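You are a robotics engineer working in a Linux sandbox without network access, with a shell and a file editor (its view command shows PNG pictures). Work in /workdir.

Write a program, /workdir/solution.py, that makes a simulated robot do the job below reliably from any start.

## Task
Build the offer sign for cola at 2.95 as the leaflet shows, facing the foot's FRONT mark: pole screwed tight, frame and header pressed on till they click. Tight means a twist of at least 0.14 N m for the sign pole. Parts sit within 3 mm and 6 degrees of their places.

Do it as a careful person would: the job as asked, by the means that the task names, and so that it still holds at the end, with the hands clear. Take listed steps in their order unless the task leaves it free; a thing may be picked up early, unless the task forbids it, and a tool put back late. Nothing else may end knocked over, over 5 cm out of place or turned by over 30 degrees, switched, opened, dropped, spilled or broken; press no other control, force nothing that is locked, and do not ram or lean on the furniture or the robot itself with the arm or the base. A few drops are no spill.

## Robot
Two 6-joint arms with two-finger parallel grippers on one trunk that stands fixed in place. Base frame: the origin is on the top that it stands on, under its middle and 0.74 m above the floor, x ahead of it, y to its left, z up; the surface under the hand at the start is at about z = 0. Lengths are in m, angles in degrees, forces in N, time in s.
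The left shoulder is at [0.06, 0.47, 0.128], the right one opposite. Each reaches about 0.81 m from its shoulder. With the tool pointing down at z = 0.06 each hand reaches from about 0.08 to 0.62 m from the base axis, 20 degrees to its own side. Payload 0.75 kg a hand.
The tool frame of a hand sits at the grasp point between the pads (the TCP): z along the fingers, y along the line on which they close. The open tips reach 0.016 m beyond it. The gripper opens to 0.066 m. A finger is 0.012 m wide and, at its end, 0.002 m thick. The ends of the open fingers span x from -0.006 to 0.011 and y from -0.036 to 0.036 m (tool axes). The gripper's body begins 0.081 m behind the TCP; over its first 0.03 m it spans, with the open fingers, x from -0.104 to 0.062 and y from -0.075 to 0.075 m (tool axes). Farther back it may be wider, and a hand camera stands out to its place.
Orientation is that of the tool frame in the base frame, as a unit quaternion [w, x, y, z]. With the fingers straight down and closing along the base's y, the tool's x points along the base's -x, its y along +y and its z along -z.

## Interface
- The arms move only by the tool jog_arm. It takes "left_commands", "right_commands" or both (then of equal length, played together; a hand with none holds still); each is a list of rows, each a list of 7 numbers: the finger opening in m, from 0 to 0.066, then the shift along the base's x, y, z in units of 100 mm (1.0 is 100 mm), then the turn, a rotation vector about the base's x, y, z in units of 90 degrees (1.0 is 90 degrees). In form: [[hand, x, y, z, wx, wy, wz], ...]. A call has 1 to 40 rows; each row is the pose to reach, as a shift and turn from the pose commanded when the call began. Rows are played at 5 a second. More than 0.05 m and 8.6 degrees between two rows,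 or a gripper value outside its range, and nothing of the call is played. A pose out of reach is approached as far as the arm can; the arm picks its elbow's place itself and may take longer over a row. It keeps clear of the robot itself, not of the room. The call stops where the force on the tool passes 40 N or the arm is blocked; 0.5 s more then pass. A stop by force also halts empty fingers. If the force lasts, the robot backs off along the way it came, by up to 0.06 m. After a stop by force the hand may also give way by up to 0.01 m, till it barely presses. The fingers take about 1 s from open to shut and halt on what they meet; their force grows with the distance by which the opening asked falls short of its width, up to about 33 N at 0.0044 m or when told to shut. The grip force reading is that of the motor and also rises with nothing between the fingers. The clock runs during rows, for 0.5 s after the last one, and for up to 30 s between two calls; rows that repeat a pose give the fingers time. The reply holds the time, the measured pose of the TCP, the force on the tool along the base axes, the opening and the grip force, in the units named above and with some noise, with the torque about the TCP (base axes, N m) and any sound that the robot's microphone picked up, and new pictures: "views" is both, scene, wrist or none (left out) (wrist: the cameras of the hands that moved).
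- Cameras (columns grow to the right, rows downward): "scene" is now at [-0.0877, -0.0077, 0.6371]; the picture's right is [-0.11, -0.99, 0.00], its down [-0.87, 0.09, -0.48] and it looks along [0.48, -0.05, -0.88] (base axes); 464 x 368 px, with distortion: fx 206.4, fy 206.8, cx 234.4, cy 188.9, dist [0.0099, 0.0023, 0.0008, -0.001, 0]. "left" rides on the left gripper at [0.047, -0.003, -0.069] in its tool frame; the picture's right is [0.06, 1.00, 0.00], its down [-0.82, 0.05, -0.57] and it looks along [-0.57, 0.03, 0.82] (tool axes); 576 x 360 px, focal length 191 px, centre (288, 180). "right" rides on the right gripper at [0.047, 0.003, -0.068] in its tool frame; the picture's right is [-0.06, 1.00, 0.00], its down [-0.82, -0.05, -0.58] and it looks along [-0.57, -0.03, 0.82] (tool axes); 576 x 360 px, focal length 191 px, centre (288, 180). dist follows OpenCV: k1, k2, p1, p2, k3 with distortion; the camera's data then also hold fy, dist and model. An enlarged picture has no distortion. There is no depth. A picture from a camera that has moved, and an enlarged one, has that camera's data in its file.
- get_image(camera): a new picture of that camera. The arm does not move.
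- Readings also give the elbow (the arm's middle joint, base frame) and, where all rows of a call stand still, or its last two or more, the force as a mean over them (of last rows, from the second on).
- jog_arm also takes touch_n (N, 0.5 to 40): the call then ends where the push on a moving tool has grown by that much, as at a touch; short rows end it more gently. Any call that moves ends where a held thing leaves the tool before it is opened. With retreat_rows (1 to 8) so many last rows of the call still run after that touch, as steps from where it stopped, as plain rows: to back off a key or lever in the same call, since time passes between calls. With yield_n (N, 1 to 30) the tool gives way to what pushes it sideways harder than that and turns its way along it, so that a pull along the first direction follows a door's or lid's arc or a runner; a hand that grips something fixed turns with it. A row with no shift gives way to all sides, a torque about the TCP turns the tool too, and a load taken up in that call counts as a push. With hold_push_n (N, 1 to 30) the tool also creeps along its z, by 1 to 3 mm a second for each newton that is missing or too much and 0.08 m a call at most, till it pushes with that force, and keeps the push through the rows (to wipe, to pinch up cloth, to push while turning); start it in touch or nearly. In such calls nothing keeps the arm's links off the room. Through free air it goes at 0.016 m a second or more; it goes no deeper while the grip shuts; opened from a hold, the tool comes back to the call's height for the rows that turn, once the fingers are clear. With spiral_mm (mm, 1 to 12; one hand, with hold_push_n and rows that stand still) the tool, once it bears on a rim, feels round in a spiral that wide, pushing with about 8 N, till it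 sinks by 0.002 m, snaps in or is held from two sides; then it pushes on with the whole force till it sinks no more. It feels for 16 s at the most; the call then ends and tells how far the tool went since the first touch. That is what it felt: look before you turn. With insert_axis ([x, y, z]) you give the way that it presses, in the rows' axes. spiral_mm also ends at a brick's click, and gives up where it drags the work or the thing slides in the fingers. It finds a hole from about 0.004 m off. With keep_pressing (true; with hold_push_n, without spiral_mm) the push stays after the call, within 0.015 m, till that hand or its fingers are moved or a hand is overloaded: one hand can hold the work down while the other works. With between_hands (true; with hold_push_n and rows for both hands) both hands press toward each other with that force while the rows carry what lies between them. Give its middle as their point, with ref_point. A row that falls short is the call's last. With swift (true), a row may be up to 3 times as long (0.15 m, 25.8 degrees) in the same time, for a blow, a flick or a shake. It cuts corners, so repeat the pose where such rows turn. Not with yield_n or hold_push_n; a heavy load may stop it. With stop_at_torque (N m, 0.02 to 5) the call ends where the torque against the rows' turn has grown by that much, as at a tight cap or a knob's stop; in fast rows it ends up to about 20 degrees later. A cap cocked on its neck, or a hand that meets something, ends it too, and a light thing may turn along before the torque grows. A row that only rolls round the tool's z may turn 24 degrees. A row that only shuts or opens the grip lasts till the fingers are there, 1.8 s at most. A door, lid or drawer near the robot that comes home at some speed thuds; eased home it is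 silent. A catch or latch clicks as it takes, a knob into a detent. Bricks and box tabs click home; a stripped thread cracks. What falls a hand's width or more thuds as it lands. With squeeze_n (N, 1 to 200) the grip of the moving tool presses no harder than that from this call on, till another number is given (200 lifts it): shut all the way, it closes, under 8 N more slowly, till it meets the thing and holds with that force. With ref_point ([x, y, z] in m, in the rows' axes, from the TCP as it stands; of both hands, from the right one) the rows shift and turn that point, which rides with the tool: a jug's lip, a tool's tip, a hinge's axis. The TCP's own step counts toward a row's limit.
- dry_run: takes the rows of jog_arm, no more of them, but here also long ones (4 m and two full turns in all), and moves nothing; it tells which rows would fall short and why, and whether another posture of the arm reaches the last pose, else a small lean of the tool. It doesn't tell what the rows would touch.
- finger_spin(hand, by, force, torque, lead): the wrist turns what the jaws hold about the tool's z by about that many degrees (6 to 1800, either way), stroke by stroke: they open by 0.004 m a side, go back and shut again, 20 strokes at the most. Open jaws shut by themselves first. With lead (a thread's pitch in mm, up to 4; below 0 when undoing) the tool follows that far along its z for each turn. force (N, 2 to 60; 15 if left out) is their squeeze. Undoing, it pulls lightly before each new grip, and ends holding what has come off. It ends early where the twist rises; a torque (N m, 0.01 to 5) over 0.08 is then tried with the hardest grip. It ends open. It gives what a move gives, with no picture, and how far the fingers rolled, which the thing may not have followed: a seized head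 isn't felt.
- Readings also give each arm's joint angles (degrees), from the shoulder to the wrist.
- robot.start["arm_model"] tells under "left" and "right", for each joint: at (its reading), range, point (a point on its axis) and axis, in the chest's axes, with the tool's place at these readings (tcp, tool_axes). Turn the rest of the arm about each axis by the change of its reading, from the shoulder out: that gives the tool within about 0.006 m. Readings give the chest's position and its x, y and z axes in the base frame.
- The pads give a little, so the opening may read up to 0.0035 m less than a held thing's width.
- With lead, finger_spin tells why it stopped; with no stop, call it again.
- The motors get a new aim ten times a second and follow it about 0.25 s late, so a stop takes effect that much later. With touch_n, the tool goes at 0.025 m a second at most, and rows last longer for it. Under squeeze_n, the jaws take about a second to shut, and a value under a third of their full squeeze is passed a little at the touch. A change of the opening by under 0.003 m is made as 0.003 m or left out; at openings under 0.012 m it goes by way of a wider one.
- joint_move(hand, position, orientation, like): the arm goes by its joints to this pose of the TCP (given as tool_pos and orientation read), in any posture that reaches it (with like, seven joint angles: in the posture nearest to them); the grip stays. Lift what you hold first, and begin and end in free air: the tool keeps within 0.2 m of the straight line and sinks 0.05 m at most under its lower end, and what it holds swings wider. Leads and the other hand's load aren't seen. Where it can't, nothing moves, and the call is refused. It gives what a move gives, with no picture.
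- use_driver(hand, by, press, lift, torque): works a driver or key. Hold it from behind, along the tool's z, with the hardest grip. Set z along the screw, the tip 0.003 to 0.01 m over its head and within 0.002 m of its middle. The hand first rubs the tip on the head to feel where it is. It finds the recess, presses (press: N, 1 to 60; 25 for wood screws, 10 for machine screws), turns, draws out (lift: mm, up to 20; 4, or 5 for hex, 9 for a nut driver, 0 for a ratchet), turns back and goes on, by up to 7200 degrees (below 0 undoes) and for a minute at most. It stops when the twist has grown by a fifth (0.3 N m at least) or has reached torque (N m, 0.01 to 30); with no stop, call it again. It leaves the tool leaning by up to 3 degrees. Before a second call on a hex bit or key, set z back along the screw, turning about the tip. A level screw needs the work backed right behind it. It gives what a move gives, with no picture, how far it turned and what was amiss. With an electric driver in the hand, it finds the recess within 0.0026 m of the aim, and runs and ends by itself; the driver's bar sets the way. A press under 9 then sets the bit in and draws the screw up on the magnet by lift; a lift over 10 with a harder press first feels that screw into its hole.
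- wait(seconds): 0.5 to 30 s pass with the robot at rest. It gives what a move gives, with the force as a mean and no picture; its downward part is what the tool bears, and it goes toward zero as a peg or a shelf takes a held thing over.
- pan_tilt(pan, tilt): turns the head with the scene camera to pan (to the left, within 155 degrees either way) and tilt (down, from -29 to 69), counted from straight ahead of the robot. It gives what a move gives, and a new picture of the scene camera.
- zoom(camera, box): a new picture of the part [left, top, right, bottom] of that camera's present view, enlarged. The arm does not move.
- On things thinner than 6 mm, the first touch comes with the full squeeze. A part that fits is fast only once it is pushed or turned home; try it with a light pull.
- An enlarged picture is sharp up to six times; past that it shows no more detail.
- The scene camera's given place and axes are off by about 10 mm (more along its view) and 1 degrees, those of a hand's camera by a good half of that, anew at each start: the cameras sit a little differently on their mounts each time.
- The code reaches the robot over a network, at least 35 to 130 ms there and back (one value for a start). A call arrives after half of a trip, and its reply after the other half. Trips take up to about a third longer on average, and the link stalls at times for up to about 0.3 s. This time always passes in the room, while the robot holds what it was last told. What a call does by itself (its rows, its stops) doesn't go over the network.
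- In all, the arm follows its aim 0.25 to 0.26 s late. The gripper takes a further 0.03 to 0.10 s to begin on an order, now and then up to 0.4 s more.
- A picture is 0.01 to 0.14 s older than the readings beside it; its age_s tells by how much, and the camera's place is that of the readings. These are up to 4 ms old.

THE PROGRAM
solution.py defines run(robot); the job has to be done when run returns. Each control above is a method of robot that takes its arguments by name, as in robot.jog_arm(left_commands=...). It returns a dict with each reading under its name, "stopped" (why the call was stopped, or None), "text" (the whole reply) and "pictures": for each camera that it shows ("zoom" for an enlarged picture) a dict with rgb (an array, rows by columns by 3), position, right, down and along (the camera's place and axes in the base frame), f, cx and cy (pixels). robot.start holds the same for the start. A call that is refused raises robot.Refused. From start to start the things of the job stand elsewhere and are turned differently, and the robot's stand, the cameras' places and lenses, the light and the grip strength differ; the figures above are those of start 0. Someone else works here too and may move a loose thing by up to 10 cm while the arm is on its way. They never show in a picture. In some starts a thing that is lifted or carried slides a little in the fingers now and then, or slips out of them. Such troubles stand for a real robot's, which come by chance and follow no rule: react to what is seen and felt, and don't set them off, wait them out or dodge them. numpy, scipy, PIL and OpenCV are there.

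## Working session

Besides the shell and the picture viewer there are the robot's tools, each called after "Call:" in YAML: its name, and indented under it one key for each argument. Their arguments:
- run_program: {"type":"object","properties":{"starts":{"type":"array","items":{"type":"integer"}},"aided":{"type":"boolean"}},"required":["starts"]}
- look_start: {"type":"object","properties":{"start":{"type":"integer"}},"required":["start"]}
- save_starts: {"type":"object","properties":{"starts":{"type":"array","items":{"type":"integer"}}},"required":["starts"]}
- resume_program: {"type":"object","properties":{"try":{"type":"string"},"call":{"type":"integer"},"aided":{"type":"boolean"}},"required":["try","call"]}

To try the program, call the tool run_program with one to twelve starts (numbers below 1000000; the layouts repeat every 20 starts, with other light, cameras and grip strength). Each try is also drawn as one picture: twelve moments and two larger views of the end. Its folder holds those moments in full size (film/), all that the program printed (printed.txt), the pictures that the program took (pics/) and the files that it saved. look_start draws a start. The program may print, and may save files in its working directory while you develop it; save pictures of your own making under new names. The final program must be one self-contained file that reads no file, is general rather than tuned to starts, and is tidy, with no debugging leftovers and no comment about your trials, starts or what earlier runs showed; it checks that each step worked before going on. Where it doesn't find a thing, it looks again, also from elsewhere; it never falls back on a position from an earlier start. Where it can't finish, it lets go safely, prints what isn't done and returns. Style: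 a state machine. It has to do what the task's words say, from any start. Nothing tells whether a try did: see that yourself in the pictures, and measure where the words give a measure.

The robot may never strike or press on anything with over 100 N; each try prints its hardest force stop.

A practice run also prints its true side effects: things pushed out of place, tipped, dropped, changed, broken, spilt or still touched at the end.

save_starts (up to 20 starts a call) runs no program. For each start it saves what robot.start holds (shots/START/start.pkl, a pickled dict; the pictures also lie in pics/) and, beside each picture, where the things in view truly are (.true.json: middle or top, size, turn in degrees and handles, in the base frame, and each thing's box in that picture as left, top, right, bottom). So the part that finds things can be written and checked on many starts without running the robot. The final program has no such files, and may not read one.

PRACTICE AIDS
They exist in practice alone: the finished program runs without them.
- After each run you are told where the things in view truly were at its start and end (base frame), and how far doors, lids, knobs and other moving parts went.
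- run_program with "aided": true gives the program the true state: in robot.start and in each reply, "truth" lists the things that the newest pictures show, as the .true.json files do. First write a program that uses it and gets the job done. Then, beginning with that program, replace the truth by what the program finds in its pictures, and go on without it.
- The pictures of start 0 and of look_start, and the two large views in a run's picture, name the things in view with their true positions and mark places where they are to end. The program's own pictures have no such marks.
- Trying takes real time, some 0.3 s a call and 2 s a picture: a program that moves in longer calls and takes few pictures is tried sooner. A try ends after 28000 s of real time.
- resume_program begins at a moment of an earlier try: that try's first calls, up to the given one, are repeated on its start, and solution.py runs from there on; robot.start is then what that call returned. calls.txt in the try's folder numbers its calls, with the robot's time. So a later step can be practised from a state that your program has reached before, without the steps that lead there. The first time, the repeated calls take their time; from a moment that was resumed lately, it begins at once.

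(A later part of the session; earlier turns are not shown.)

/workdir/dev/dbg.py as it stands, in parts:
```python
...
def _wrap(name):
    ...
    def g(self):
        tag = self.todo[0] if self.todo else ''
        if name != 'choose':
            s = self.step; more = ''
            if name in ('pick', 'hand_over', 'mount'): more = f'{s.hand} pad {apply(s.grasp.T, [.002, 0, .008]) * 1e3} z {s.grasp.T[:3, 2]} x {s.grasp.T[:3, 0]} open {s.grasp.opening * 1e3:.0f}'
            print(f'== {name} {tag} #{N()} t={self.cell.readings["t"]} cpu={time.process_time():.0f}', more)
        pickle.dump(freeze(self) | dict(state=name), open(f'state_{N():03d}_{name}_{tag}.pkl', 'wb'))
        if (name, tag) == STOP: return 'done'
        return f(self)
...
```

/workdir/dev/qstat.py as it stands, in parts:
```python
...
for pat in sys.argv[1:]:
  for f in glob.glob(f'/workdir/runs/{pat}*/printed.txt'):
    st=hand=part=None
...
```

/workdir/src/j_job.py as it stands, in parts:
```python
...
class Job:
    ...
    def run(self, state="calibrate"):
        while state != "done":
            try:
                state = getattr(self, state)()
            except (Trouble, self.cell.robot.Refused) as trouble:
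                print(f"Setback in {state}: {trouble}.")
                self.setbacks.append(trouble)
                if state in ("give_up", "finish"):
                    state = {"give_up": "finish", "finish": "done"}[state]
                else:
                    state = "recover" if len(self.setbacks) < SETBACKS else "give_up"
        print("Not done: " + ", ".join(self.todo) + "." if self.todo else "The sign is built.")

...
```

Call:
run_program:
  starts: [29,30,36,21]

```text
start 29: the program ran to its end; ended at 1021 s after 564 calls; force stops 0; side effects: none; picture: runs/028_start29/film.png
truly, at the start (base frame, m): sign foot middle [0.197, 0.038, 0.016], turned -38.0 degrees; cola tile middle [0.292, -0.175, 0.043], turned -82.0 degrees; number two tile middle [0.25, -0.273, 0.043], turned -82.0 degrees; number nine tile middle [0.193, -0.259, 0.043], turned -82.0 degrees; number five tile middle [0.236, -0.17, 0.043], turned -82.0 degrees; sign pole middle [0.115, 0.242, 0.013], turned 101.0 degrees; price frame middle [0.313, 0.302, 0.042], turned -92.0 degrees; sign header middle [0.362, 0.243, 0.019], turned -87.0 degrees; number seven tile middle [0.243, -0.222, 0.043], turned -82.0 degrees; leaflet middle [0.499, 0.119, 0.133], turned -92.0 degrees; tea tile middle [0.303, -0.254, 0.043], turned -82.0 degrees; number three tile middle [0.184, -0.2, 0.043], turned -82.0 degrees; tile holder middle [0.243, -0.222, 0.011], turned -82.0 degrees
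truly, at the end (base frame, m): sign foot middle [0.195, 0.045, 0.016], turned -40.0 degrees; cola tile middle [0.149, 0.083, 0.131], turned -40.0 degrees; number two tile middle [0.191, 0.048, 0.131], turned -40.0 degrees; number nine tile middle [0.225, 0.02, 0.131], turned -40.0 degrees; number five tile middle [0.254, -0.005, 0.131], turned -40.0 degrees; sign pole middle [0.195, 0.045, 0.055], turned -9.0 degrees; price frame middle [0.195, 0.045, 0.123], turned -40.0 degrees; sign header middle [0.195, 0.045, 0.176], turned -40.0 degrees; tea tile middle [0.298, -0.257, 0.043], turned -83.0 degrees; number seven tile middle [0.238, -0.225, 0.043], turned -83.0 degrees; tile holder middle [0.238, -0.225, 0.011], turned -83.0 degrees; number three tile middle [0.18, -0.202, 0.043], turned -83.0 degrees; leaflet middle [0.499, 0.119, 0.133], turned -92.0 degrees
off [-0.1 -0.2  2.1 -0.1 -0.  -0. ] chi 1 
== mount header #528 t=959.2 cpu=106 left pad [-0.9  0.1 26.2] z [ 0.3  0.  -1. ] x [-1.  -0.  -0.3] open 36
    #534 left sees foot: q 0.90 off [ 0.3 -0.   2.6 -0.6 -0.4 -0.4] chi 1 
    #534 left sees frame: q 0.00 off [0. 0. 0. 0. 0. 0.] chi 0 REJECTED
    #534 left sees header: q 0.78 off [-0.2  0.2  0.3  0.3  0.4 -0.1] chi 0 
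    #537 right sees foot: q 0.00 off [0. 0. 0. 0. 0. 0.] chi 0 REJECTED
    #537 right sees frame: q 0.81 off [ 2.3 -1.7 -0.6  0.3  0.3  0.2] chi 1 
    #537 right sees header: q 0.73 off [-2.4  4.8  2.4  0.2 -1.5 -0.4] chi 9 
      frame on foot [ 0.  -0.1  0.4  0.   0.   0.2]
    #537 MISPLACED [ 0.8 -6.3 46.9 -0.5  0.9 -1.3] in hand [ 1.9  0.5 -3.4 -1.  -0.3  0.4]
    #539 arrive left: [ 2.4 -3.9 -3.7] [-0.  -0.5 -1.8 -0.3  0.4  0.1]
    #540 arrive left: [ 0.6  0.3 -1.1 -0.1  0.5  0.1]
    #543 left sees foot: q 0.97 off [ 0.4 -0.4 -0.1 -0.1  0.1  0.2] chi 1 
    #543 left sees frame: q 0.00 off [0. 0. 0. 0. 0. 0.] chi 0 REJECTED
    #543 left sees header: q 0.83 off [ 0.6 -0.4 -7.7 -0.1 -0.3 -0.1] chi 33 
    #546 right sees foot: q 0.00 off [0. 0. 0. 0. 0. 0.] chi 0 REJECTED
    #546 right sees frame: q 0.70 off [-0.2 -0.6 -0.2  0.1  0.  -0. ] chi 4 
    #546 right sees header: q 0.58 off [-0.9 -0.5  2.7 -0.3 -0.5  0. ] chi 7 
      frame on foot [ 0.  -0.1  0.3  0.  -0.   0.2]
    #546 MISPLACED [ 0.4  0.7 14.  -0.  -0.3 -0.1] in hand [ 1.4  0.5 -2.6 -1.  -1.   0.4]
      there? True [ 0.4  0.7 -1.  -0.  -0.3 -0.1]
    #552 arrive left: [ 0.4 -0.9  0.4] [ 0.3 -1.1  1. ] [-0.7 -0.4  1.4] [ 1.3  0.5 -1.3] [ 0.7  0.3 -0.7] [-0.5  0.   0.8 -0.1  0.  -0.1]
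    #553 jog_arm t=1005.5 stopped=None | heard: snap
    #553 push -6: off [ 1.2  0.8  8.8 -1.  -0.4 -0.2] F [1.2, -0.6, 22.6]
== press header #553 t=1005.5 cpu=108 
== check header #556 t=1009.9 cpu=108 
    #559 left sees foot: q 0.97 off [-0.   0.   0.7 -0.1  0.1  0. ] chi 0 
    #559 left sees frame: q 0.00 off [0. 0. 0. 0. 0. 0.] chi 0 REJECTED
    #559 left sees header: q 0.98 off [ 0.8 -0.1  0.7 -0.   0.2 -0.2] chi 1 
    #562 right sees foot: q 0.00 off [0. 0. 0. 0. 0. 0.] chi 0 REJECTED
    #562 right sees frame: q 0.78 off [-0.4 -0.2 -0.   0.1 -0.   0.1] chi 0 
    #562 right sees header: q 0.69 off [ 0.1  0.  -0.3 -0.7  0.5 -0.1] chi 3 
      frame on foot [ 0.  -0.1  0.3  0.   0.   0.2]
    #562 MISPLACED [ 0.2  0.  -0.  -0.8 -0.  -0.2]  [ 0.2  0.  -0.  -0.8 -0.  -0.2]
== finish  #562 t=1012.8 cpu=109 
The sign is built.

start 30: the program ran to its end; ended at 1321 s after 720 calls; force stops 0; side effects: none; picture: runs/028_start30/film.png
truly, at the start (base frame, m): sign foot middle [0.17, -0.027, 0.016], turned 57.0 degrees; cola tile middle [0.158, -0.244, 0.043], turned -99.0 degrees; number two tile middle [0.089, -0.326, 0.043], turned -99.0 degrees; number nine tile middle [0.038, -0.295, 0.043], turned -99.0 degrees; number five tile middle [0.106, -0.223, 0.043], turned -99.0 degrees; sign pole middle [-0.017, 0.156, 0.013], turned -170.0 degrees; price frame middle [0.032, 0.2, 0.008], turned -104.0 degrees; sign header middle [0.21, 0.282, 0.019], turned -85.0 degrees; leaflet middle [0.474, 0.052, 0.133], turned -89.0 degrees; tea tile middle [0.145, -0.323, 0.043], turned -99.0 degrees; number seven tile middle [0.097, -0.274, 0.043], turned -99.0 degrees; tile holder middle [0.097, -0.274, 0.011], turned -99.0 degrees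; number three tile middle [0.048, -0.236, 0.043], turned -99.0 degrees
truly, at the end (base frame, m): sign foot middle [0.169, -0.03, 0.016], turned 57.0 degrees; cola tile middle [0.136, -0.08, 0.131], turned 56.0 degrees; number two tile middle [0.166, -0.035, 0.131], turned 56.0 degrees; number nine tile middle [0.191, 0.002, 0.131], turned 56.0 degrees; number five tile middle [0.212, 0.033, 0.131], turned 56.0 degrees; sign pole middle [0.169, -0.03, 0.055], turned -16.0 degrees; price frame middle [0.169, -0.03, 0.123], turned 56.0 degrees; sign header middle [0.169, -0.03, 0.176], turned 56.0 degrees; tea tile middle [0.144, -0.329, 0.043], turned -99.0 degrees; number seven tile middle [0.096, -0.281, 0.043], turned -99.0 degrees; tile holder middle [0.096, -0.281, 0.011], turned -99.0 degrees; number three tile middle [0.046, -0.243, 0.043], turned -99.0 degrees
 [0.1 0.8 2. ] [ 0.5 -0.5  1.   0.1  0.1 -0.1]
    #686 arrive left: [-0.  -0.3 -1.6  0.2  0.   0.2]
    #689 left sees foot: q 0.95 off [-0.5 -0.4  0.6 -0.   0.1 -0. ] chi 0 
    #689 left sees frame: q 0.00 off [0. 0. 0. 0. 0. 0.] chi 0 REJECTED
    #689 left sees header: q 0.92 off [-0.4 -0.4 -0.6 -0.9  0.6 -0.1] chi 1 
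    #692 right sees foot: q 0.00 off [0. 0. 0. 0. 0. 0.] chi 0 REJECTED
    #692 right sees frame: q 0.78 off [ 0.4  0.1 -0.1 -0.   0.  -0.1] chi 3 
    #692 right sees header: q 0.64 off [ 1.6  0.1  0.2  0.5 -0.2 -0.2] chi 3 
      frame on foot [ 0.1  0.1  0.9 -0.   0.1 -0.5]
    #692 MISPLACED [ 0.9 -0.2 12.8  0.2  0.  -0. ] in hand [ 2.5  0.3 -0.9 -0.5 -0.3 -0.1]
      there? True [ 0.9 -0.2 -2.2  0.2  0.  -0. ]
    #699 arrive left: [1.9 0.9 0.7] [-1.3  0.7  2.1] [-1.1 -0.8  2.1] [ 0.4 -1.6 -1.8] [-1.3 -0.3 -0.2] [-1.2  1.6 -2.2] [ 1.  -2.  -0.4 -0.3  0.   0. ]
    #700 push -6: off [-0.4  1.5  1.1 -0.2  0.   0. ] F [2.6, -5.4, 13.8]
    #703 left sees foot: q 0.98 off [ 0.3 -0.1  0.3 -0.  -0.   0.1] chi 0 
    #703 left sees frame: q 0.00 off [0. 0. 0. 0. 0. 0.] chi 0 REJECTED
    #703 left sees header: q 0.93 off [-0.3 -0.4 -0.5 -0.8  0.6 -0.1] chi 1 
    #706 right sees foot: q 0.00 off [0. 0. 0. 0. 0. 0.] chi 0 REJECTED
    #706 right sees frame: q 0.83 off [-0.1  0.2 -0.1  0.   0.  -0. ] chi 0 
    #706 right sees header: q 0.89 off [ 0.4 -0.2  0.1  0.7 -0.4  0. ] chi 1 
      frame on foot [ 0.1  0.1  0.9 -0.   0.1 -0.5]
    #706 MISPLACED [ 0.4  1.6  1.  -0.   0.1  0. ] in hand [ 2.7  0.3 -0.9 -0.5 -0.5 -0.1]
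== press header #706 t=1297.6 cpu=142 
    #708 push -12: off [-1.1  1.5  0.9 -0.1 -0.1 -0.1] F [1.9, -9.0, 17.0]
    #709 jog_arm t=1303.4 stopped=None | heard: snap
    #709 push -17: off [-1.6  1.3  0.1 -0.1 -0.1 -0.1] F [2.4, -13.4, 21.7]
== check header #712 t=1308.7 cpu=142 
    #715 left sees foot: q 0.97 off [-0.5  0.2  0.3 -0.1  0.   0. ] chi 0 
    #715 left sees frame: q 0.38 off [ 0.5 -0.3 -0.1  0.1  0.3 -0.1] chi 2 REJECTED
    #715 left sees header: q 0.97 off [-0.3  0.8 -0.  -0.6  0.  -0.1] chi 2 
    #718 right sees foot: q 0.00 off [0. 0. 0. 0. 0. 0.] chi 0 REJECTED
    #718 right sees frame: q 0.82 off [ 0.2 -0.4  0.2  0.1  0.  -0.1] chi 2 
    #718 right sees header: q 0.90 off [ 0.3 -0.2  0.3  0.2  0.  -0.1] chi 1 
      frame on foot [ 0.1  0.1  0.9 -0.   0.1 -0.6]
    #718 MISPLACED [ 0.1  0.2  0.3 -0.1  0.  -0. ]  [ 0.1  0.2  0.3 -0.1  0.  -0. ]
== finish  #718 t=1311.5 cpu=143 
The sign is built.

start 36: the program ran to its end; ended at 1170 s after 683 calls; force stops 0; side effects: none; picture: runs/028_start36/film.png
truly, at the start (base frame, m): sign foot middle [0.192, 0.052, 0.016], turned 172.0 degrees; cola tile middle [0.253, -0.165, 0.043], turned -105.0 degrees; number two tile middle [0.176, -0.239, 0.043], turned -105.0 degrees; number nine tile middle [0.129, -0.203, 0.043], turned -105.0 degrees; number five tile middle [0.203, -0.138, 0.043], turned -105.0 degrees; sign pole middle [0.146, 0.218, 0.037], turned -110.0 degrees; price frame middle [0.281, 0.244, 0.008], turned -103.0 degrees; sign header middle [0.399, 0.277, 0.008], turned 82.0 degrees; tea tile middle [0.232, -0.242, 0.043], turned -105.0 degrees; number seven tile middle [0.19, -0.189, 0.043], turned -105.0 degrees; number three tile middle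 [0.145, -0.145, 0.043], turned -105.0 degrees; tile holder middle [0.19, -0.189, 0.011], turned -105.0 degrees; leaflet middle [0.582, 0.145, 0.133], turned -93.0 degrees
truly, at the end (base frame, m): sign foot middle [0.188, 0.06, 0.016], turned 168.0 degrees; cola tile middle [0.247, 0.048, 0.131], turned 168.0 degrees; number two tile middle [0.193, 0.06, 0.131], turned 168.0 degrees; number nine tile middle [0.15, 0.069, 0.131], turned 168.0 degrees; number five tile middle [0.112, 0.077, 0.131], turned 168.0 degrees; sign pole middle [0.188, 0.06, 0.055], turned 84.0 degrees; price frame middle [0.188, 0.06, 0.123], turned 168.0 degrees; sign header middle [0.188, 0.06, 0.176], turned 168.0 degrees; tea tile middle [0.231, -0.244, 0.043], turned -106.0 degrees; number seven tile middle [0.189, -0.19, 0.043], turned -106.0 degrees; tile holder middle [0.189, -0.19, 0.011], turned -106.0 degrees; leaflet middle [0.582, 0.145, 0.133], turned -93.0 degrees; number three tile middle [0.144, -0.146, 0.043], turned -106.0 degrees
and [ 1.1  0.1 -0.7  0.1  0.4 -0.1]
    #653 arrive left: [ 4.7 -8.1 -6.1] [ 0.7 -1.3 -0.6] [ 0.6 -0.4 -1.4 -0.3 -0.2 -0.1]
    #654 arrive left: [-0.5 -0.4 -0.1  0.1 -0.1 -0.1]
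    #657 left sees foot: q 0.97 off [ 0.  -0.5 -0.1  0.   0.   0. ] chi 0 
    #657 left sees frame: q 0.00 off [0. 0. 0. 0. 0. 0.] chi 0 REJECTED
    #657 left sees header: q 0.85 off [ 1.  -0.2  0.7 -0.  -0.1  0. ] chi 0 
    #660 right sees foot: q 0.00 off [0. 0. 0. 0. 0. 0.] chi 0 REJECTED
    #660 right sees frame: q 0.87 off [ 0.1 -0.3 -0.2  0.1 -0.  -0.1] chi 3 
    #660 right sees header: q 0.51 off [ 7.8 -0.7  2.   0.4  2.   0.4] chi 18 
      frame on foot [ 0.2  0.1  0.5 -0.1  0.1 -0.4]
    #660 MISPLACED [-8.3 -1.4 16.3  0.  -2.   0.1] in hand [ 6.5  0.1 -0.9  0.1 -0.6 -0.1]
      there? False [-8.3 -1.4  1.3  0.  -2.   0.1]
    #663 arrive left: [ 0.9 -1.  -0.7] [ 0.9 -0.1 -0.1] [-0.1 -0.3  0.  -0.  -0.1 -0.3]
    #666 left sees foot: q 0.97 off [-0.1  0.3  0.3  0.1  0.1  0.1] chi 0 
    #666 left sees frame: q 0.00 off [0. 0. 0. 0. 0. 0.] chi 0 REJECTED
    #666 left sees header: q 0.83 off [-0.9  0.2 -0.6 -0.1 -0.3 -0. ] chi 1 
    #669 right sees foot: q 0.00 off [0. 0. 0. 0. 0. 0.] chi 0 REJECTED
    #669 right sees frame: q 0.86 off [-0.  -0.  -0.1  0.  -0.  -0.1] chi 1 
    #669 right sees header: q 0.53 off [ 0.3  0.4  8.9 -0.1 -0.3  0.1] chi 2 SLID from q 0.42
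      frame on foot [ 0.3  0.1  0.5 -0.1  0.1 -0.4]
    #669 MISPLACED [ 0.2 -0.3 23.1  0.   0.2 -0.3] in hand [ 8.6  0.1 -9.4  0.2 -0.2 -0.1]
      there? True [ 0.2 -0.3  8.1  0.   0.2 -0.3]
    #671 arrive left: [-0.8 -0.5 -0.2] [ 0.3 -0.1  0.3  0.1  0.  -0.1]
    #672 jog_arm t=1151.8 stopped=None | heard: snap
    #672 push -6: off [ 0.  -0.4 10.9 -1.4 -0.5 -0.2] F [-1.9, 1.8, 26.1]
== press header #672 t=1151.8 cpu=119 
== check header #675 t=1156.0 cpu=119 
    #678 left sees foot: q 0.98 off [-0.4  0.   0.6  0.   0.2  0.1] chi 0 
    #678 left sees frame: q 0.23 off [ 0.2  0.7  0.4 -0.4  0.1  0.2] chi 2 REJECTED
    #678 left sees header: q 0.97 off [-0.2  0.  -0.1 -0.1 -0.4  0.1] chi 0 
    #681 right sees foot: q 0.00 off [0. 0. 0. 0. 0. 0.] chi 0 REJECTED
    #681 right sees frame: q 0.85 off [ 0.2 -0.3 -0.2  0.  -0.  -0.1] chi 1 
    #681 right sees header: q 0.54 off [ 0.3  0.3  0.3  0.1  0.1 -0.1] chi 1 
      frame on foot [ 0.3  0.1  0.5 -0.1  0.1 -0.3]
    #681 MISPLACED [-0.  -0.1  0.4  0.  -0.1 -0. ]  [-0.  -0.1  0.4  0.  -0.1 -0. ]
== finish  #681 t=1159.1 cpu=121 
The sign is built.

start 21: the program ran to its end; ended at 961 s after 553 calls; force stops 0; side effects: none; picture: runs/028_start21/film.png
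truly, at the start (base frame, m): sign foot middle [0.175, 0.051, 0.016], turned 173.0 degrees; cola tile middle [0.235, -0.106, 0.043], turned -69.0 degrees; number two tile middle [0.217, -0.211, 0.043], turned -69.0 degrees; number nine tile middle [0.157, -0.21, 0.043], turned -69.0 degrees; number five tile middle [0.18, -0.114, 0.043], turned -69.0 degrees; sign pole middle [0.16, 0.184, 0.013], turned 30.0 degrees; price frame middle [0.257, 0.246, 0.042], turned -78.0 degrees; sign header middle [0.369, 0.277, 0.019], turned -84.0 degrees; tea tile middle [0.264, -0.181, 0.043], turned -69.0 degrees; number seven tile middle [0.198, -0.163, 0.043], turned -69.0 degrees; tile holder middle [0.198, -0.163, 0.011], turned -69.0 degrees; number three tile middle [0.136, -0.154, 0.043], turned -69.0 degrees; leaflet middle [0.527, -0.028, 0.133], turned -84.0 degrees
truly, at the end (base frame, m): sign foot middle [0.173, 0.055, 0.016], turned 172.0 degrees; cola tile middle [0.233, 0.046, 0.131], turned 172.0 degrees; number two tile middle [0.178, 0.055, 0.131], turned 172.0 degrees; number nine tile middle [0.134, 0.061, 0.131], turned 172.0 degrees; number five tile middle [0.097, 0.066, 0.131], turned 172.0 degrees; sign pole middle [0.173, 0.055, 0.055], turned 139.0 degrees; price frame middle [0.173, 0.055, 0.123], turned 172.0 degrees; sign header middle [0.173, 0.055, 0.176], turned 172.0 degrees; tea tile middle [0.264, -0.18, 0.043], turned -70.0 degrees; number seven tile middle [0.199, -0.162, 0.043], turned -70.0 degrees; tile holder middle [0.199, -0.162, 0.011], turned -70.0 degrees; number three tile middle [0.137, -0.153, 0.043], turned -70.0 degrees
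0.4  0.7  1.  -0.8] in hand [ 0.6  0.1 -1.7 -0.1 -0.3 -0.1]
    #523 arrive left: [-5.4  4.1 -0.7] [-0.7  0.7 -1.3] [-0.6  1.   1.4] [ 0.6 -0.  -2.9] [-0.7 -0.5 -2.1] [-0.4  0.2  0.2  0.1  0.1 -0.1]
    #525 arrive left: [ 0.1  0.6 -1.6] [-0.2 -0.1  2.3  0.2  0.1  0.1]
    #528 left sees foot: q 0.95 off [ 0.5 -0.4  1.  -0.1  0.1  0.1] chi 1 
    #528 left sees frame: q 0.00 off [0. 0. 0. 0. 0. 0.] chi 0 REJECTED
    #528 left sees header: q 0.83 off [-0.9  0.1 -0.4  0.   0.   0. ] chi 1 
    #531 right sees foot: q 0.00 off [0. 0. 0. 0. 0. 0.] chi 0 REJECTED
    #531 right sees frame: q 0.85 off [ 0.   0.1 -0.1  0.1 -0.1  0.1] chi 1 
    #531 right sees header: q 0.48 off [ 0.4  0.1  0.  -0.3 -0.3  0.3] chi 1 REJECTED
      frame on foot [-0.1  0.3  1.3 -0.2 -0.1 -0.1]
    #531 MISPLACED [ 0.6 -0.4 16.2  0.1 -0.2 -0. ] in hand [ 0.4  0.2 -1.8 -0.2 -0.5 -0.1]
      there? True [ 0.6 -0.4  1.2  0.1 -0.2 -0. ]
    #533 arrive left: [1.1 0.2 3.5] [ 0.2 -0.3  0.5  0.   0.2 -0. ]
    #534 push -6: off [-0.4  0.1  0.9 -0.1 -0.2 -0.1] F [0.2, -3.0, 15.2]
    #537 left sees foot: q 0.96 off [ 0.4 -0.3  0.5 -0.   0.1  0.1] chi 0 
    #537 left sees frame: q 0.00 off [0. 0. 0. 0. 0. 0.] chi 0 REJECTED
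    #537 left sees header: q 0.83 off [-0.9  0.1 -0.3  0.   0.   0. ] chi 0 
    #540 right sees foot: q 0.00 off [0. 0. 0. 0. 0. 0.] chi 0 REJECTED
    #540 right sees frame: q 0.86 off [-0.1  0.3 -0.2  0.  -0.1 -0. ] chi 1 
    #540 right sees header: q 0.81 off [ 0.4  0.6  0.5 -0.1 -0.2 -0.1] chi 1 
      frame on foot [-0.   0.3  1.3 -0.2 -0.1 -0. ]
    #540 MISPLACED [ 0.5 -0.3  1.1  0.2  0.2 -0.2] in hand [ 0.4  0.2 -2.1 -0.2 -0.5 -0.1]
== press header #540 t=938.8 cpu=124 
    #542 jog_arm t=942.7 stopped=None | heard: snap
    #542 push -12: off [-0.3  0.9  0.3 -0.1 -0.  -0.1] F [0.3, -2.9, 16.9]
== check header #545 t=947.2 cpu=124 
    #548 left sees foot: q 0.96 off [-0.   0.2  0.6  0.   0.1  0. ] chi 0 
    #548 left sees frame: q 0.00 off [0. 0. 0. 0. 0. 0.] chi 0 REJECTED
    #548 left sees header: q 0.96 off [-0.4  0.6 -0.5 -0.3 -0.2 -0. ] chi 1 
    #551 right sees foot: q 0.00 off [0. 0. 0. 0. 0. 0.] chi 0 REJECTED
    #551 right sees frame: q 0.85 off [-0.4 -0.4 -0.   0.1  0.1  0. ] chi 2 
    #551 right sees header: q 0.82 off [-0.2  0.3  0.7 -0.   0.1  0. ] chi 1 
      frame on foot [-0.   0.3  1.3 -0.2 -0.1 -0. ]
    #551 MISPLACED [ 0.2 -0.2  0.3  0.2 -0.  -0.1]  [ 0.2 -0.2  0.3  0.2 -0.  -0.1]
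== finish  #551 t=950.0 cpu=125 
The sign is built.
```

```bash
cd /workdir && cat > dev/sum.py <<'EOF'
"""sum.py RUNPATTERN...: the notable events of runs"""
import re,sys,glob
for pat in sys.argv[1:]:
  for f in sorted(glob.glob(f'/workdir/runs/{pat}*/printed.txt')):
    out=[];arr=[];L=open(f).read().split('\n')
    for l in L:
        l=re.sub(r'\s+',' ',l).replace('. ',' ').replace('.]',']').replace('[ ','[').replace('-0 ','0 ').strip()
        m=re.match(r'== (\w+) (\w*) ?#(\d+) t=(\S+) cpu=\d+ ?(\w*)',l)
        if m:
            if m[1]=='pick' : out.append(f'\n {m[2]}#{m[3]}{m[5][0]}')
            elif m[1]=='hand_over': out.append('HO')
            elif m[1] in('recover','give_up'): out.append(m[1].upper()+'#'+m[3])
            elif m[1]=='finish': out.append('t='+m[4])
            continue
        m=re.match(r'#(\d+) (\w+) sees (\w+): q (\S+) off (\[.*?\]) chi (\d+) ?(.*)',l)
        if m and ('SLID' in m[7] or (int(m[6])>20 and 'REJ' not in m[7])): out.append(f'<#{m[1]} {m[2][0]}:{m[3]} q{m[4]} {m[5]} {m[7]}>')
        m=re.match(r'#(\d+) push (-?\d+): off \[(\S+) (\S+) (\S+) .*F \[(.*)\]',l)
        if m: out.append(f'p{m[2]}:z{m[5]}/{float(m[6].split(",")[2]):.0f}N')
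        m=re.match(r'#(\d+) arrive',l)
        if m: arr.append(l.count('['))
        if 'Setback' in l or 'Not done' in l or 'built' in l or 'Error' in l: out.append('{'+l+'}')
        if 'heard' in l: out.append(l.split('heard: ')[1])
        if 'stopped=stopped' in l and 'torque' not in l: out.append('{'+l[:110]+'}')
    print('=====',f.split('/')[-2],'arrivals',len(arr),'tries',sum(arr),'of 7:',arr.count(7),' '.join(out))
EOF
python3 dev/sum.py 028_
```

```text
===== 028_start21 arrivals 36 tries 97 of 7: 0 
 pole#22l p0:z0.2/1N p-3:z0/7N 
 frame#149l p-6:z11.9/29N snap p-12:z1.1/20N 
 cola#204l p0:z-2.6/2N p-3:z0/9N 
 two#261l HO HO p0:z-1.3/2N p-3:z0.3/11N 
 nine#373l p0:z-0.2/2N p-3:z-0.4/8N 
 five#430l p0:z-3.8/2N p-3:z-0.4/3N 
 header#491l p-6:z0.9/15N snap p-12:z0.3/17N t=950.0 {The sign is built.}
===== 028_start29 arrivals 36 tries 132 of 7: 5 
 pole#19l HO p0:z0.6/6N p-3:z0.7/4N 
 frame#160l HO <#178 l:frame q0.84 [15.2 6.3 -2.6 4.6 -7.2 8.3] SLID from q 0.51> p-6:z0.3/13N snap p-12:z0.4/18N 
 cola#244r p0:z-1.9/1N p-3:z0.9/-2N 
 two#304r p0:z-1.5/2N p-3:z-0.5/7N 
 nine#371r p0:z-2.9/2N p-3:z4/11N 
 five#436r p0:z-2.9/1N p-3:z0/8N 
 header#505l <#543 l:header q0.83 [0.6 -0.4 -7.7 -0.1 -0.3 -0.1] > snap p-6:z8.8/23N t=1012.8 {The sign is built.}
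===== 028_start30 arrivals 42 tries 172 of 7: 11 
 pole#18l HO {#84 jog_arm t=161.1 stopped=stopped in row 9 (right hand): the held thing left the tool; the commanded pose is} {Setback in mount: the right arm was stopped.} RECOVER#84 
 pole#92l HO p0:z-0.1/4N p-3:z-0.3/5N 
 frame#247l HO p-6:z0.4/16N p-12:z1.5/20N snap p-17:z0.8/24N 
 cola#323r p0:z-0.6/2N p-3:z-0.3/10N 
 two#384r p0:z-0.7/2N p-3:z2.3/10N 
 nine#456r p0:z0.1/2N p-3:z0.3/9N 
 five#521r HO HO p0:z1/2N p-3:z0.4/5N 
 header#656l p-6:z1.1/14N p-12:z0.9/17N snap p-17:z0.1/22N t=1311.5 {The sign is built.}
===== 028_start36 arrivals 47 tries 131 of 7: 3 
 pole#20l p0:z0.5/5N p-3:z0.2/10N 
 frame#136l HO <#166 r:frame q0.70 [-2 -2.6 1.9 -0.7 -1.3 0.3] SLID from q 0.42> <#169 r:frame q0.81 [-0.5 -1.9 1.8 -0.7 -0.6 0.6] SLID from q 0.68> p-6:z0.5/11N snap p-12:z0.4/12N 
 cola#224r HO p0:z-0.8/0N p-3:z0.6/3N 
 two#311l HO <#342 r:two q0.92 [-3.1 15.5 -10.8 6.9 1.2 0 ] SLID from q 0.61> HO p0:z1.2/2N p-3:z0.3/8N 
 nine#432l p0:z0.3/2N p-3:z0.8/11N 
 five#491l p0:z-1.4/2N p-3:z0.1/12N 
 header#557l {#571 jog_arm t=980.0 stopped=stopped in row 6 (left hand): the held thing left the tool; the commanded pose is} {Setback in pick: the left arm was stopped.} RECOVER#571 
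 header#577l HO HO <#669 r:header q0.53 [0.3 0.4 8.9 -0.1 -0.3 0.1] SLID from q 0.42> snap p-6:z10.9/26N t=1159.1 {The sign is built.}
```

```bash
cd /workdir && ls && wc -l src/*.py && cat src/a_geom.py src/b_shapes.py
```

```text
dev
pics
runs
shots
solution.py
src
start0
   91 src/a_geom.py
  201 src/b_shapes.py
  155 src/c_vision.py
   45 src/d_arm.py
  100 src/e_world.py
  115 src/f_space.py
  261 src/g_cell.py
  173 src/h_survey.py
  208 src/i_plan.py
  354 src/j_job.py
 1703 total
import functools
import itertools
from collections import namedtuple

import cv2
import numpy as np
from scipy.spatial import ConvexHull
from scipy.spatial.transform import Rotation

MM = 0.001
DEG = np.pi / 180
HANDS = ("left", "right")
OTHER = {"left": "right", "right": "left"}
DOWN = np.diag([-1.0, 1.0, -1.0])
X, Y, Z = np.eye(3)
RANDOM = np.random.default_rng(0)


# ---------------------------------------------------------------- geometry

def unit(v):
    v = np.asarray(v, float)
    return v / np.maximum(np.linalg.norm(v, axis=-1, keepdims=True), 1e-12)


def rot(v):
    return Rotation.from_rotvec(v).as_matrix()


def rotvec(R):
    return Rotation.from_matrix(R).as_rotvec()


def turn(axis, angle):
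    """Rotation matrices about one coordinate axis; angle in radians, one or many."""
    c, s = np.cos(angle), np.sin(angle)
    i, j = (axis + 1) % 3, (axis + 2) % 3
    R = np.zeros(np.shape(angle) + (3, 3))
    R[..., axis, axis] = 1
    R[..., i, i], R[..., j, j], R[..., j, i], R[..., i, j] = c, c, s, -s
    return R


def rx(degrees):
    return turn(0, degrees * DEG)


def ry(degrees):
    return turn(1, degrees * DEG)


def rz(degrees):
    return turn(2, degrees * DEG)


def pose(p=(0, 0, 0), R=np.eye(3)):
    T = np.eye(4)
    T[:3, :3], T[:3, 3] = R, p
    return T


def at(x=0, y=0, z=0, R=np.eye(3)):
    """A pose given in millimetres."""
    return pose(np.array([x, y, z]) * MM, R)


def inv(T):
    return pose(-T[:3, :3].T @ T[:3, 3], T[:3, :3].T)


def apply(T, points):
    """Points carried by one pose, or by each of many."""
    return np.asarray(points) @ np.swapaxes(T[..., :3, :3], -1, -2) + (T[:3, 3] if T.ndim == 2 else T[:, None, :3, 3])


def offset(T, origin):
    """Shift and rotation vector, in the parent's axes, that take origin to T."""
    return np.r_[T[:3, 3] - origin[:3, 3], rotvec(T[:3, :3] @ origin[:3, :3].T)]


def moved(T, step):
    return pose(T[:3, 3] + step[:3], rot(step[3:]) @ T[:3, :3])


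def yaw_of(T):
    return np.arctan2(T[1, 0], T[0, 0]) / DEG


def spread(x, y, z, wx, wy, wz):
    """Standard deviations of a pose, given in millimetres and degrees."""
    return np.array([x * MM, y * MM, z * MM, wx * DEG, wy * DEG, wz * DEG])


# ---------------------------------------------------------------- models of the parts

CREASE, STEP, OUTLINE, MARK = range(4)
DARK = (-1 / 3, -1 / 3, -1 / 3)


class Shape:
    """A solid of boxes (x0 x1 y0 y1 z0 z1 rounding) and upright cylinders (r z0 z1), in mm.

    Wires are further edges (from, to, outward, kind). The tint is the colour direction in
    which the part differs from its background. The hull is what collisions are tested on.
    """

    def __init__(self, boxes=(), cylinders=(), wires=(), tint=None, hull=None, prints=()):
        boxes = np.array(boxes, float).reshape(-1, 7) * MM
        self.lo, self.hi, self.rounding = boxes[:, 0:6:2], boxes[:, 1:6:2], boxes[:, 6]
        self.cylinders = np.array(cylinders, float).reshape(-1, 3) * MM
        self.wires, self.tint, self.prints, self.samples = wires, tint, prints, {}
        posts = [(-r, r, -r, r, z0, z1) for r, z0, z1 in self.cylinders]
        hull = [*boxes[:, :6], *posts] if hull is None else np.array(hull) * MM
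        self.hull = np.reshape(hull, (-1, 3, 2))
        self.corners = np.array([c for box in self.hull for c in itertools.product(*box)] + [np.array(wire[1]) * MM for wire in wires]
                                + [np.array(wire[0]) * MM for wire in wires])

    def first_hit(self, eye, points):
        """Where the rays from the eye (0) through the points (1) first meet the solid."""
        rays = points - eye
        rays = np.where(np.abs(rays) < 1e-9, 1e-9, rays)
        spans = []
        for lo, hi, r in zip(self.lo, self.hi, self.rounding):
            a, b = (lo + 0.3 * r - eye) / rays, (hi - 0.3 * r - eye) / rays
            spans.append((np.minimum(a, b).max(1), np.maximum(a, b).min(1)))
        for r, z0, z1 in self.cylinders + np.array([-0.1, 0.1, -0.1]) * MM:
            square, along = (rays[:, :2] ** 2).sum(1), rays[:, :2] @ eye[:2]
            root = np.sqrt(np.maximum(along ** 2 - square * (eye[:2] @ eye[:2] - r * r), 0))
            a, b = (z0 - eye[2]) / rays[:, 2], (z1 - eye[2]) / rays[:, 2]
            spans.append((np.maximum((-along - root) / square, np.minimum(a, b)),
                          np.minimum((-along + root) / square, np.maximum(a, b))))
        hit = np.full(len(points), np.inf)
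        for enter, leave in spans:
            hit = np.where((enter < leave) & (enter > 0), np.minimum(hit, enter), hit)
        return hit

    def ridges(self, step):
        """Points on the edges where two faces meet: place, direction, both normals, rounding."""
        if step not in self.samples:
            rows, axes = [np.zeros((0, 13))], np.eye(3)
            for lo, hi, r in zip(self.lo, self.hi, self.rounding):
                for a, si, sj in itertools.product(range(3), (-1, 1), (-1, 1)):
                    n1, n2, length = si * axes[(a + 1) % 3], sj * axes[(a + 2) % 3], hi[a] - lo[a] - 2 * r
                    middle = (lo + hi) / 2 + (n1 + n2) * ((hi - lo) / 2 - r)
                    rows.append([[*(middle + axes[a] * length * (f - 0.5)), *axes[a], *n1, *n2, r]
                                 for f in fractions(length / step)])
            for r, z0, z1 in self.cylinders:
                angles = 2 * np.pi * fractions(max(12, 2 * np.pi * r / step))
                rows.append([[r * c, r * s, z, -s, c, 0, c, s, 0, 0, 0, up, 0]
                             for c, s in zip(np.cos(angles), np.sin(angles)) for z, up in ((z0, -1), (z1, 1))])
            self.samples[step] = np.split(np.vstack(rows), [3, 6, 9, 12], axis=1)
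        return self.samples[step]

    def edges(self, eye, step):
        """The edge points that the eye sees: place, direction, outward direction and kind."""
        points, along, n1, n2, r = self.ridges(step)
        sight = unit(eye - points)
        faces = ((sight * n1).sum(1) > 0).astype(int) + ((sight * n2).sum(1) > 0)
        out = unit(np.cross(along, sight))
        out *= np.sign((out * (n1 + n2)).sum(1))[:, None]
        points = points + r * np.where(faces[:, None] == 2, unit(n1 + n2), out)
        found = [[a[faces > 0] for a in (points, along, out, np.where(faces == 2, CREASE, STEP))]]
        lines = [(np.array(a) * MM, np.array(b) * MM, o, kind) for a, b, o, kind in self.wires]
        for (r, z0, z1), side in itertools.product(self.cylinders, (-1, 1)):
            if np.hypot(*eye[:2]) > r:
                o = turn(2, np.arctan2(eye[1], eye[0]) + side * np.arccos(r / np.hypot(*eye[:2])))[:, 0]
                lines.append((o * r + [0, 0, z0], o * r + [0, 0, z1], o, STEP))
        for a, b, o, kind in lines:
            f = fractions(max(2, np.linalg.norm(b - a) / step))[:, None]
            found.append([a + f * (b - a), unit(b - a) + 0 * f, unit(o) + 0 * f, np.full(len(f), kind)])
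        points, along, out, kind = (np.concatenate(a) for a in zip(*found))
        seen = self.first_hit(eye, points) > 1 - 0.8 * MM / np.linalg.norm(points - eye, axis=1)
        points, along, out, kind = (a[seen] for a in (points, along, out, kind))
        free = np.isinf(self.first_hit(eye, points + out * 0.8 * MM))
        return points, along, out, np.where((kind == STEP) & free, OUTLINE, kind)


class Convex:
    """The convex solid round some points."""

    def __init__(self, points):
        self.planes = ConvexHull(points).equations

    def first_hit(self, eye, points):
        slope = (points - eye) @ self.planes[:, :3].T + 1e-12
        crossing = -(self.planes @ np.r_[eye, 1]) / slope
        enter, leave = np.where(slope < 0, crossing, 0).max(1), np.where(slope > 0, crossing, np.inf).min(1)
        return np.where(enter < leave, enter, np.inf)


class Print:
    """A pattern, from light (.) to dark (#), on a face whose pose has x to the right and z up."""

    def __init__(self, T, width, height, rows):
        ink = np.array([[".-+#".index(c) for c in row] for row in rows.split()], float)
        x, z = np.meshgrid((fractions(ink.shape[1]) - 0.5) * width, (0.5 - fractions(len(ink))) * height)
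        self.points, self.normal = apply(T, np.stack([x, 0 * x, z], -1).reshape(-1, 3) * MM), -T[:3, 1]
        self.cell, self.pattern = min(width / ink.shape[1], height / len(ink)) * MM, unit(ink.mean() - ink.ravel())


def fractions(count):
    count = max(1, round(count))
    return (np.arange(count) + 0.5) / count


def label(x, y0, y1, z):
    """The four edges of a bright label on a dark top."""
    return [((-x, y0, z), (x, y0, z), (0, -1, 0), MARK), ((-x, y1, z), (x, y1, z), (0, 1, 0), MARK),
            ((-x, y0, z), (-x, y1, z), (-1, 0, 0), MARK), ((x, y0, z), (x, y1, z), (1, 0, 0), MARK)]


def fingers(width):
    """The outline of both fingertips as the hand's own camera sees it, in the tool frame."""
    wires = []
    for side in (-1, 1):
        for a, b, out in (((7, 0, 16), (-1.4, 0, 16), (0, -1, 0.5)),
                          ((7.8 + 0.6, 2.7, 13), (7.8 + 4.3, 11.1, -6), (1, 1, 1)),
                          ((-2.2 - 1.4, 0.35, 12), (-2.2 - 12.4, 3.4, -19), (-1, -1, 0))):
            a, b = ((np.array(p) + [0, width / MM / 2, 0]) * [1, side, 1] for p in (a, b))
            wires.append((a, b, np.array(out) * [1, side, 1], OUTLINE))
    return Shape(wires=wires, tint=DARK)


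OFFER = """
..............................................................
.+#+#+-###+-##++-###+-#--###--#-.....+###-+##+-###-+##+-####-.
.+#----#-+#-#+..+#-+#+#--#+#--#+....-#+-#-+#-.-#+..+#..-#++#-.
..+#+.-####-###-+#-..-#-+#-#+-#+....-#+-#-+##+-###-+##+-####..
.-+-#+-#+-.-#+..+#-+#+#-+#+#+-#+....-#+-#-+#..-#+..+#-.-#++#-.
.+#+#++#-..-##+-+#+##+#++#+##-#+--..-#++#-+#..-#+..+#+--#++#-.
..-+-.---...-+--.-+---+---.---+++-...-++-.--...+-..-++------..
"""
DIGITS = """
...---.. ........ ..----.. .------. ........
..####+. ..+##+-. .-#+++-. .+#####. ..+##+..
.+#..+#. .+#--#+. .+#..... .....#+. .-#--++.
.....+#. ..-..+#. .+#-+-.. ....+#.. .+#..+#.
....+#-. ...-+#-. .+####+. ....#-.. .+#-.+#-
...+#-.. ...+##-. .--..+#. ...+#... .-##+##-
..+#-... .....+#- ..-..+#- ..-#+... ..----#-
.+#+---. -##-.+#- .##--##- ..-#---- --+-.+#.
-+#####- -+####+- --####-- --+#---- --####--
-------- ---+++-- -------- -------- ---++---
"""
STEPS = """
.----------.................
.-----------................
--...---....--+....--+...-+.
.....---...----...----...-+-
..............-......-+-....
..........-...-###++.-#-....
.-++--....+...-+####.-++++-.
.#####+...-........-.--++++.
....--.-+++++-...-..........
........-----..++++-..++++-.
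.................--....---..
-------+-...--.......------.
.-.....-...-..-++---........
...---..++---.+##+++-.......
.+++++-.----+.+##+++-.++++-.
.++++++.-+---.-++###--++++-.
.---+++.-++++....-...-####+.
..---.....-....##+#+..----..
.-++++-.-++++..---+-........
--.---.....--..............-
"""

# Parts have x along their length, their front toward -y, and their origin under their middle.
NUMBERS = ("two", "three", "five", "seven", "nine")
TILES = ("cola", "tea", *NUMBERS)
WEBS = ((-102, -93.9), (-26.7, -21.7), (11.5, 22.5), (55.7, 60.7), (93.9, 102))
POSTS = ((-101.5, -94.5, -2, 2, 62, 85), (94.5, 101.5, -2, 2, 62, 85))
SHAPES = {
    "leaflet": Shape(hull=[(-210, 210, 11.2 * i, 193, 0, 22.1 * (i + 1)) for i in range(12)],
                     prints=[Print(at(R=rx(-27)) @ at(z=150), 420, 300, STEPS)]),
    "foot": Shape([(-80, 80, -50, 50, 2, 14, 2.8)], [(16.6, 14, 18), (3.75, 18, 30.5)], label(30.35, -44.5, -28.05, 14.3), DARK,
                  prints=[Print(at(0, -33, 14.3, rx(-90)), 60, 24, "### ... ...")]),
    "holder": Shape([(-85, 85, -75, 75, 0, 22, 0)], tint=(0.7, 0.1, -0.8)),
    "frame": Shape([(-102, 102, -12, 12, 0, 18, 0), (-102, 102, 2.5, 6, 18, 62, 0.8), *[(*p, 0.8) for p in POSTS],
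                    *[(a, b, -2.4, 2.5, 18, 62, 0.8) for a, b in WEBS],
                    *[(max(a - 2.7, -102), min(b + 2.7, 102), -5.6, -2.4, 18, 62, 0.8) for a, b in WEBS]],
                   tint=(1, -1.25, 0.25), hull=[(-102, 102, -12, 12, 0, 18), (-102, 102, -6, 6, 18, 62), *POSTS],
                   prints=[Print(at(17, -5.6, 33.5), 21, 21, "### #.# ###")]),
    "header": Shape([(-106, 106, -8, 8, 0, 9, 0), (-106, 106, -8, 8, 7, 38, 1.8)], tint=(0.5, 0.5, -1), hull=[(-106, 106, -8, 8, 0, 38)],
                    prints=[Print(at(0, -8, 24), 124, 28, OFFER), Print(at(0, 8, 24, rz(180)), 124, 28, OFFER),
                            Print(at(R=rx(90)), 180, 15, "...... ###### ......")]),
    "pole": Shape(cylinders=[(14.5, 0, 18), (11, 18, 61.8), (3.6, 61.8, 72.8), (2.6, 72.8, 74)]),
    "cola": Shape([(-33, 33, -2, 2, 0, 66, 0)]),
    "tea": Shape([(-33, 33, -2, 2, 0, 66, 0)]),
    **{name: Shape([(-16, 16, -2, 2, 0, 66, 0)], prints=[Print(at(0, -2, 27), 24, 30, " ".join(DIGITS.split()[i::5]))])
       for i, name in enumerate(NUMBERS)},
}
```

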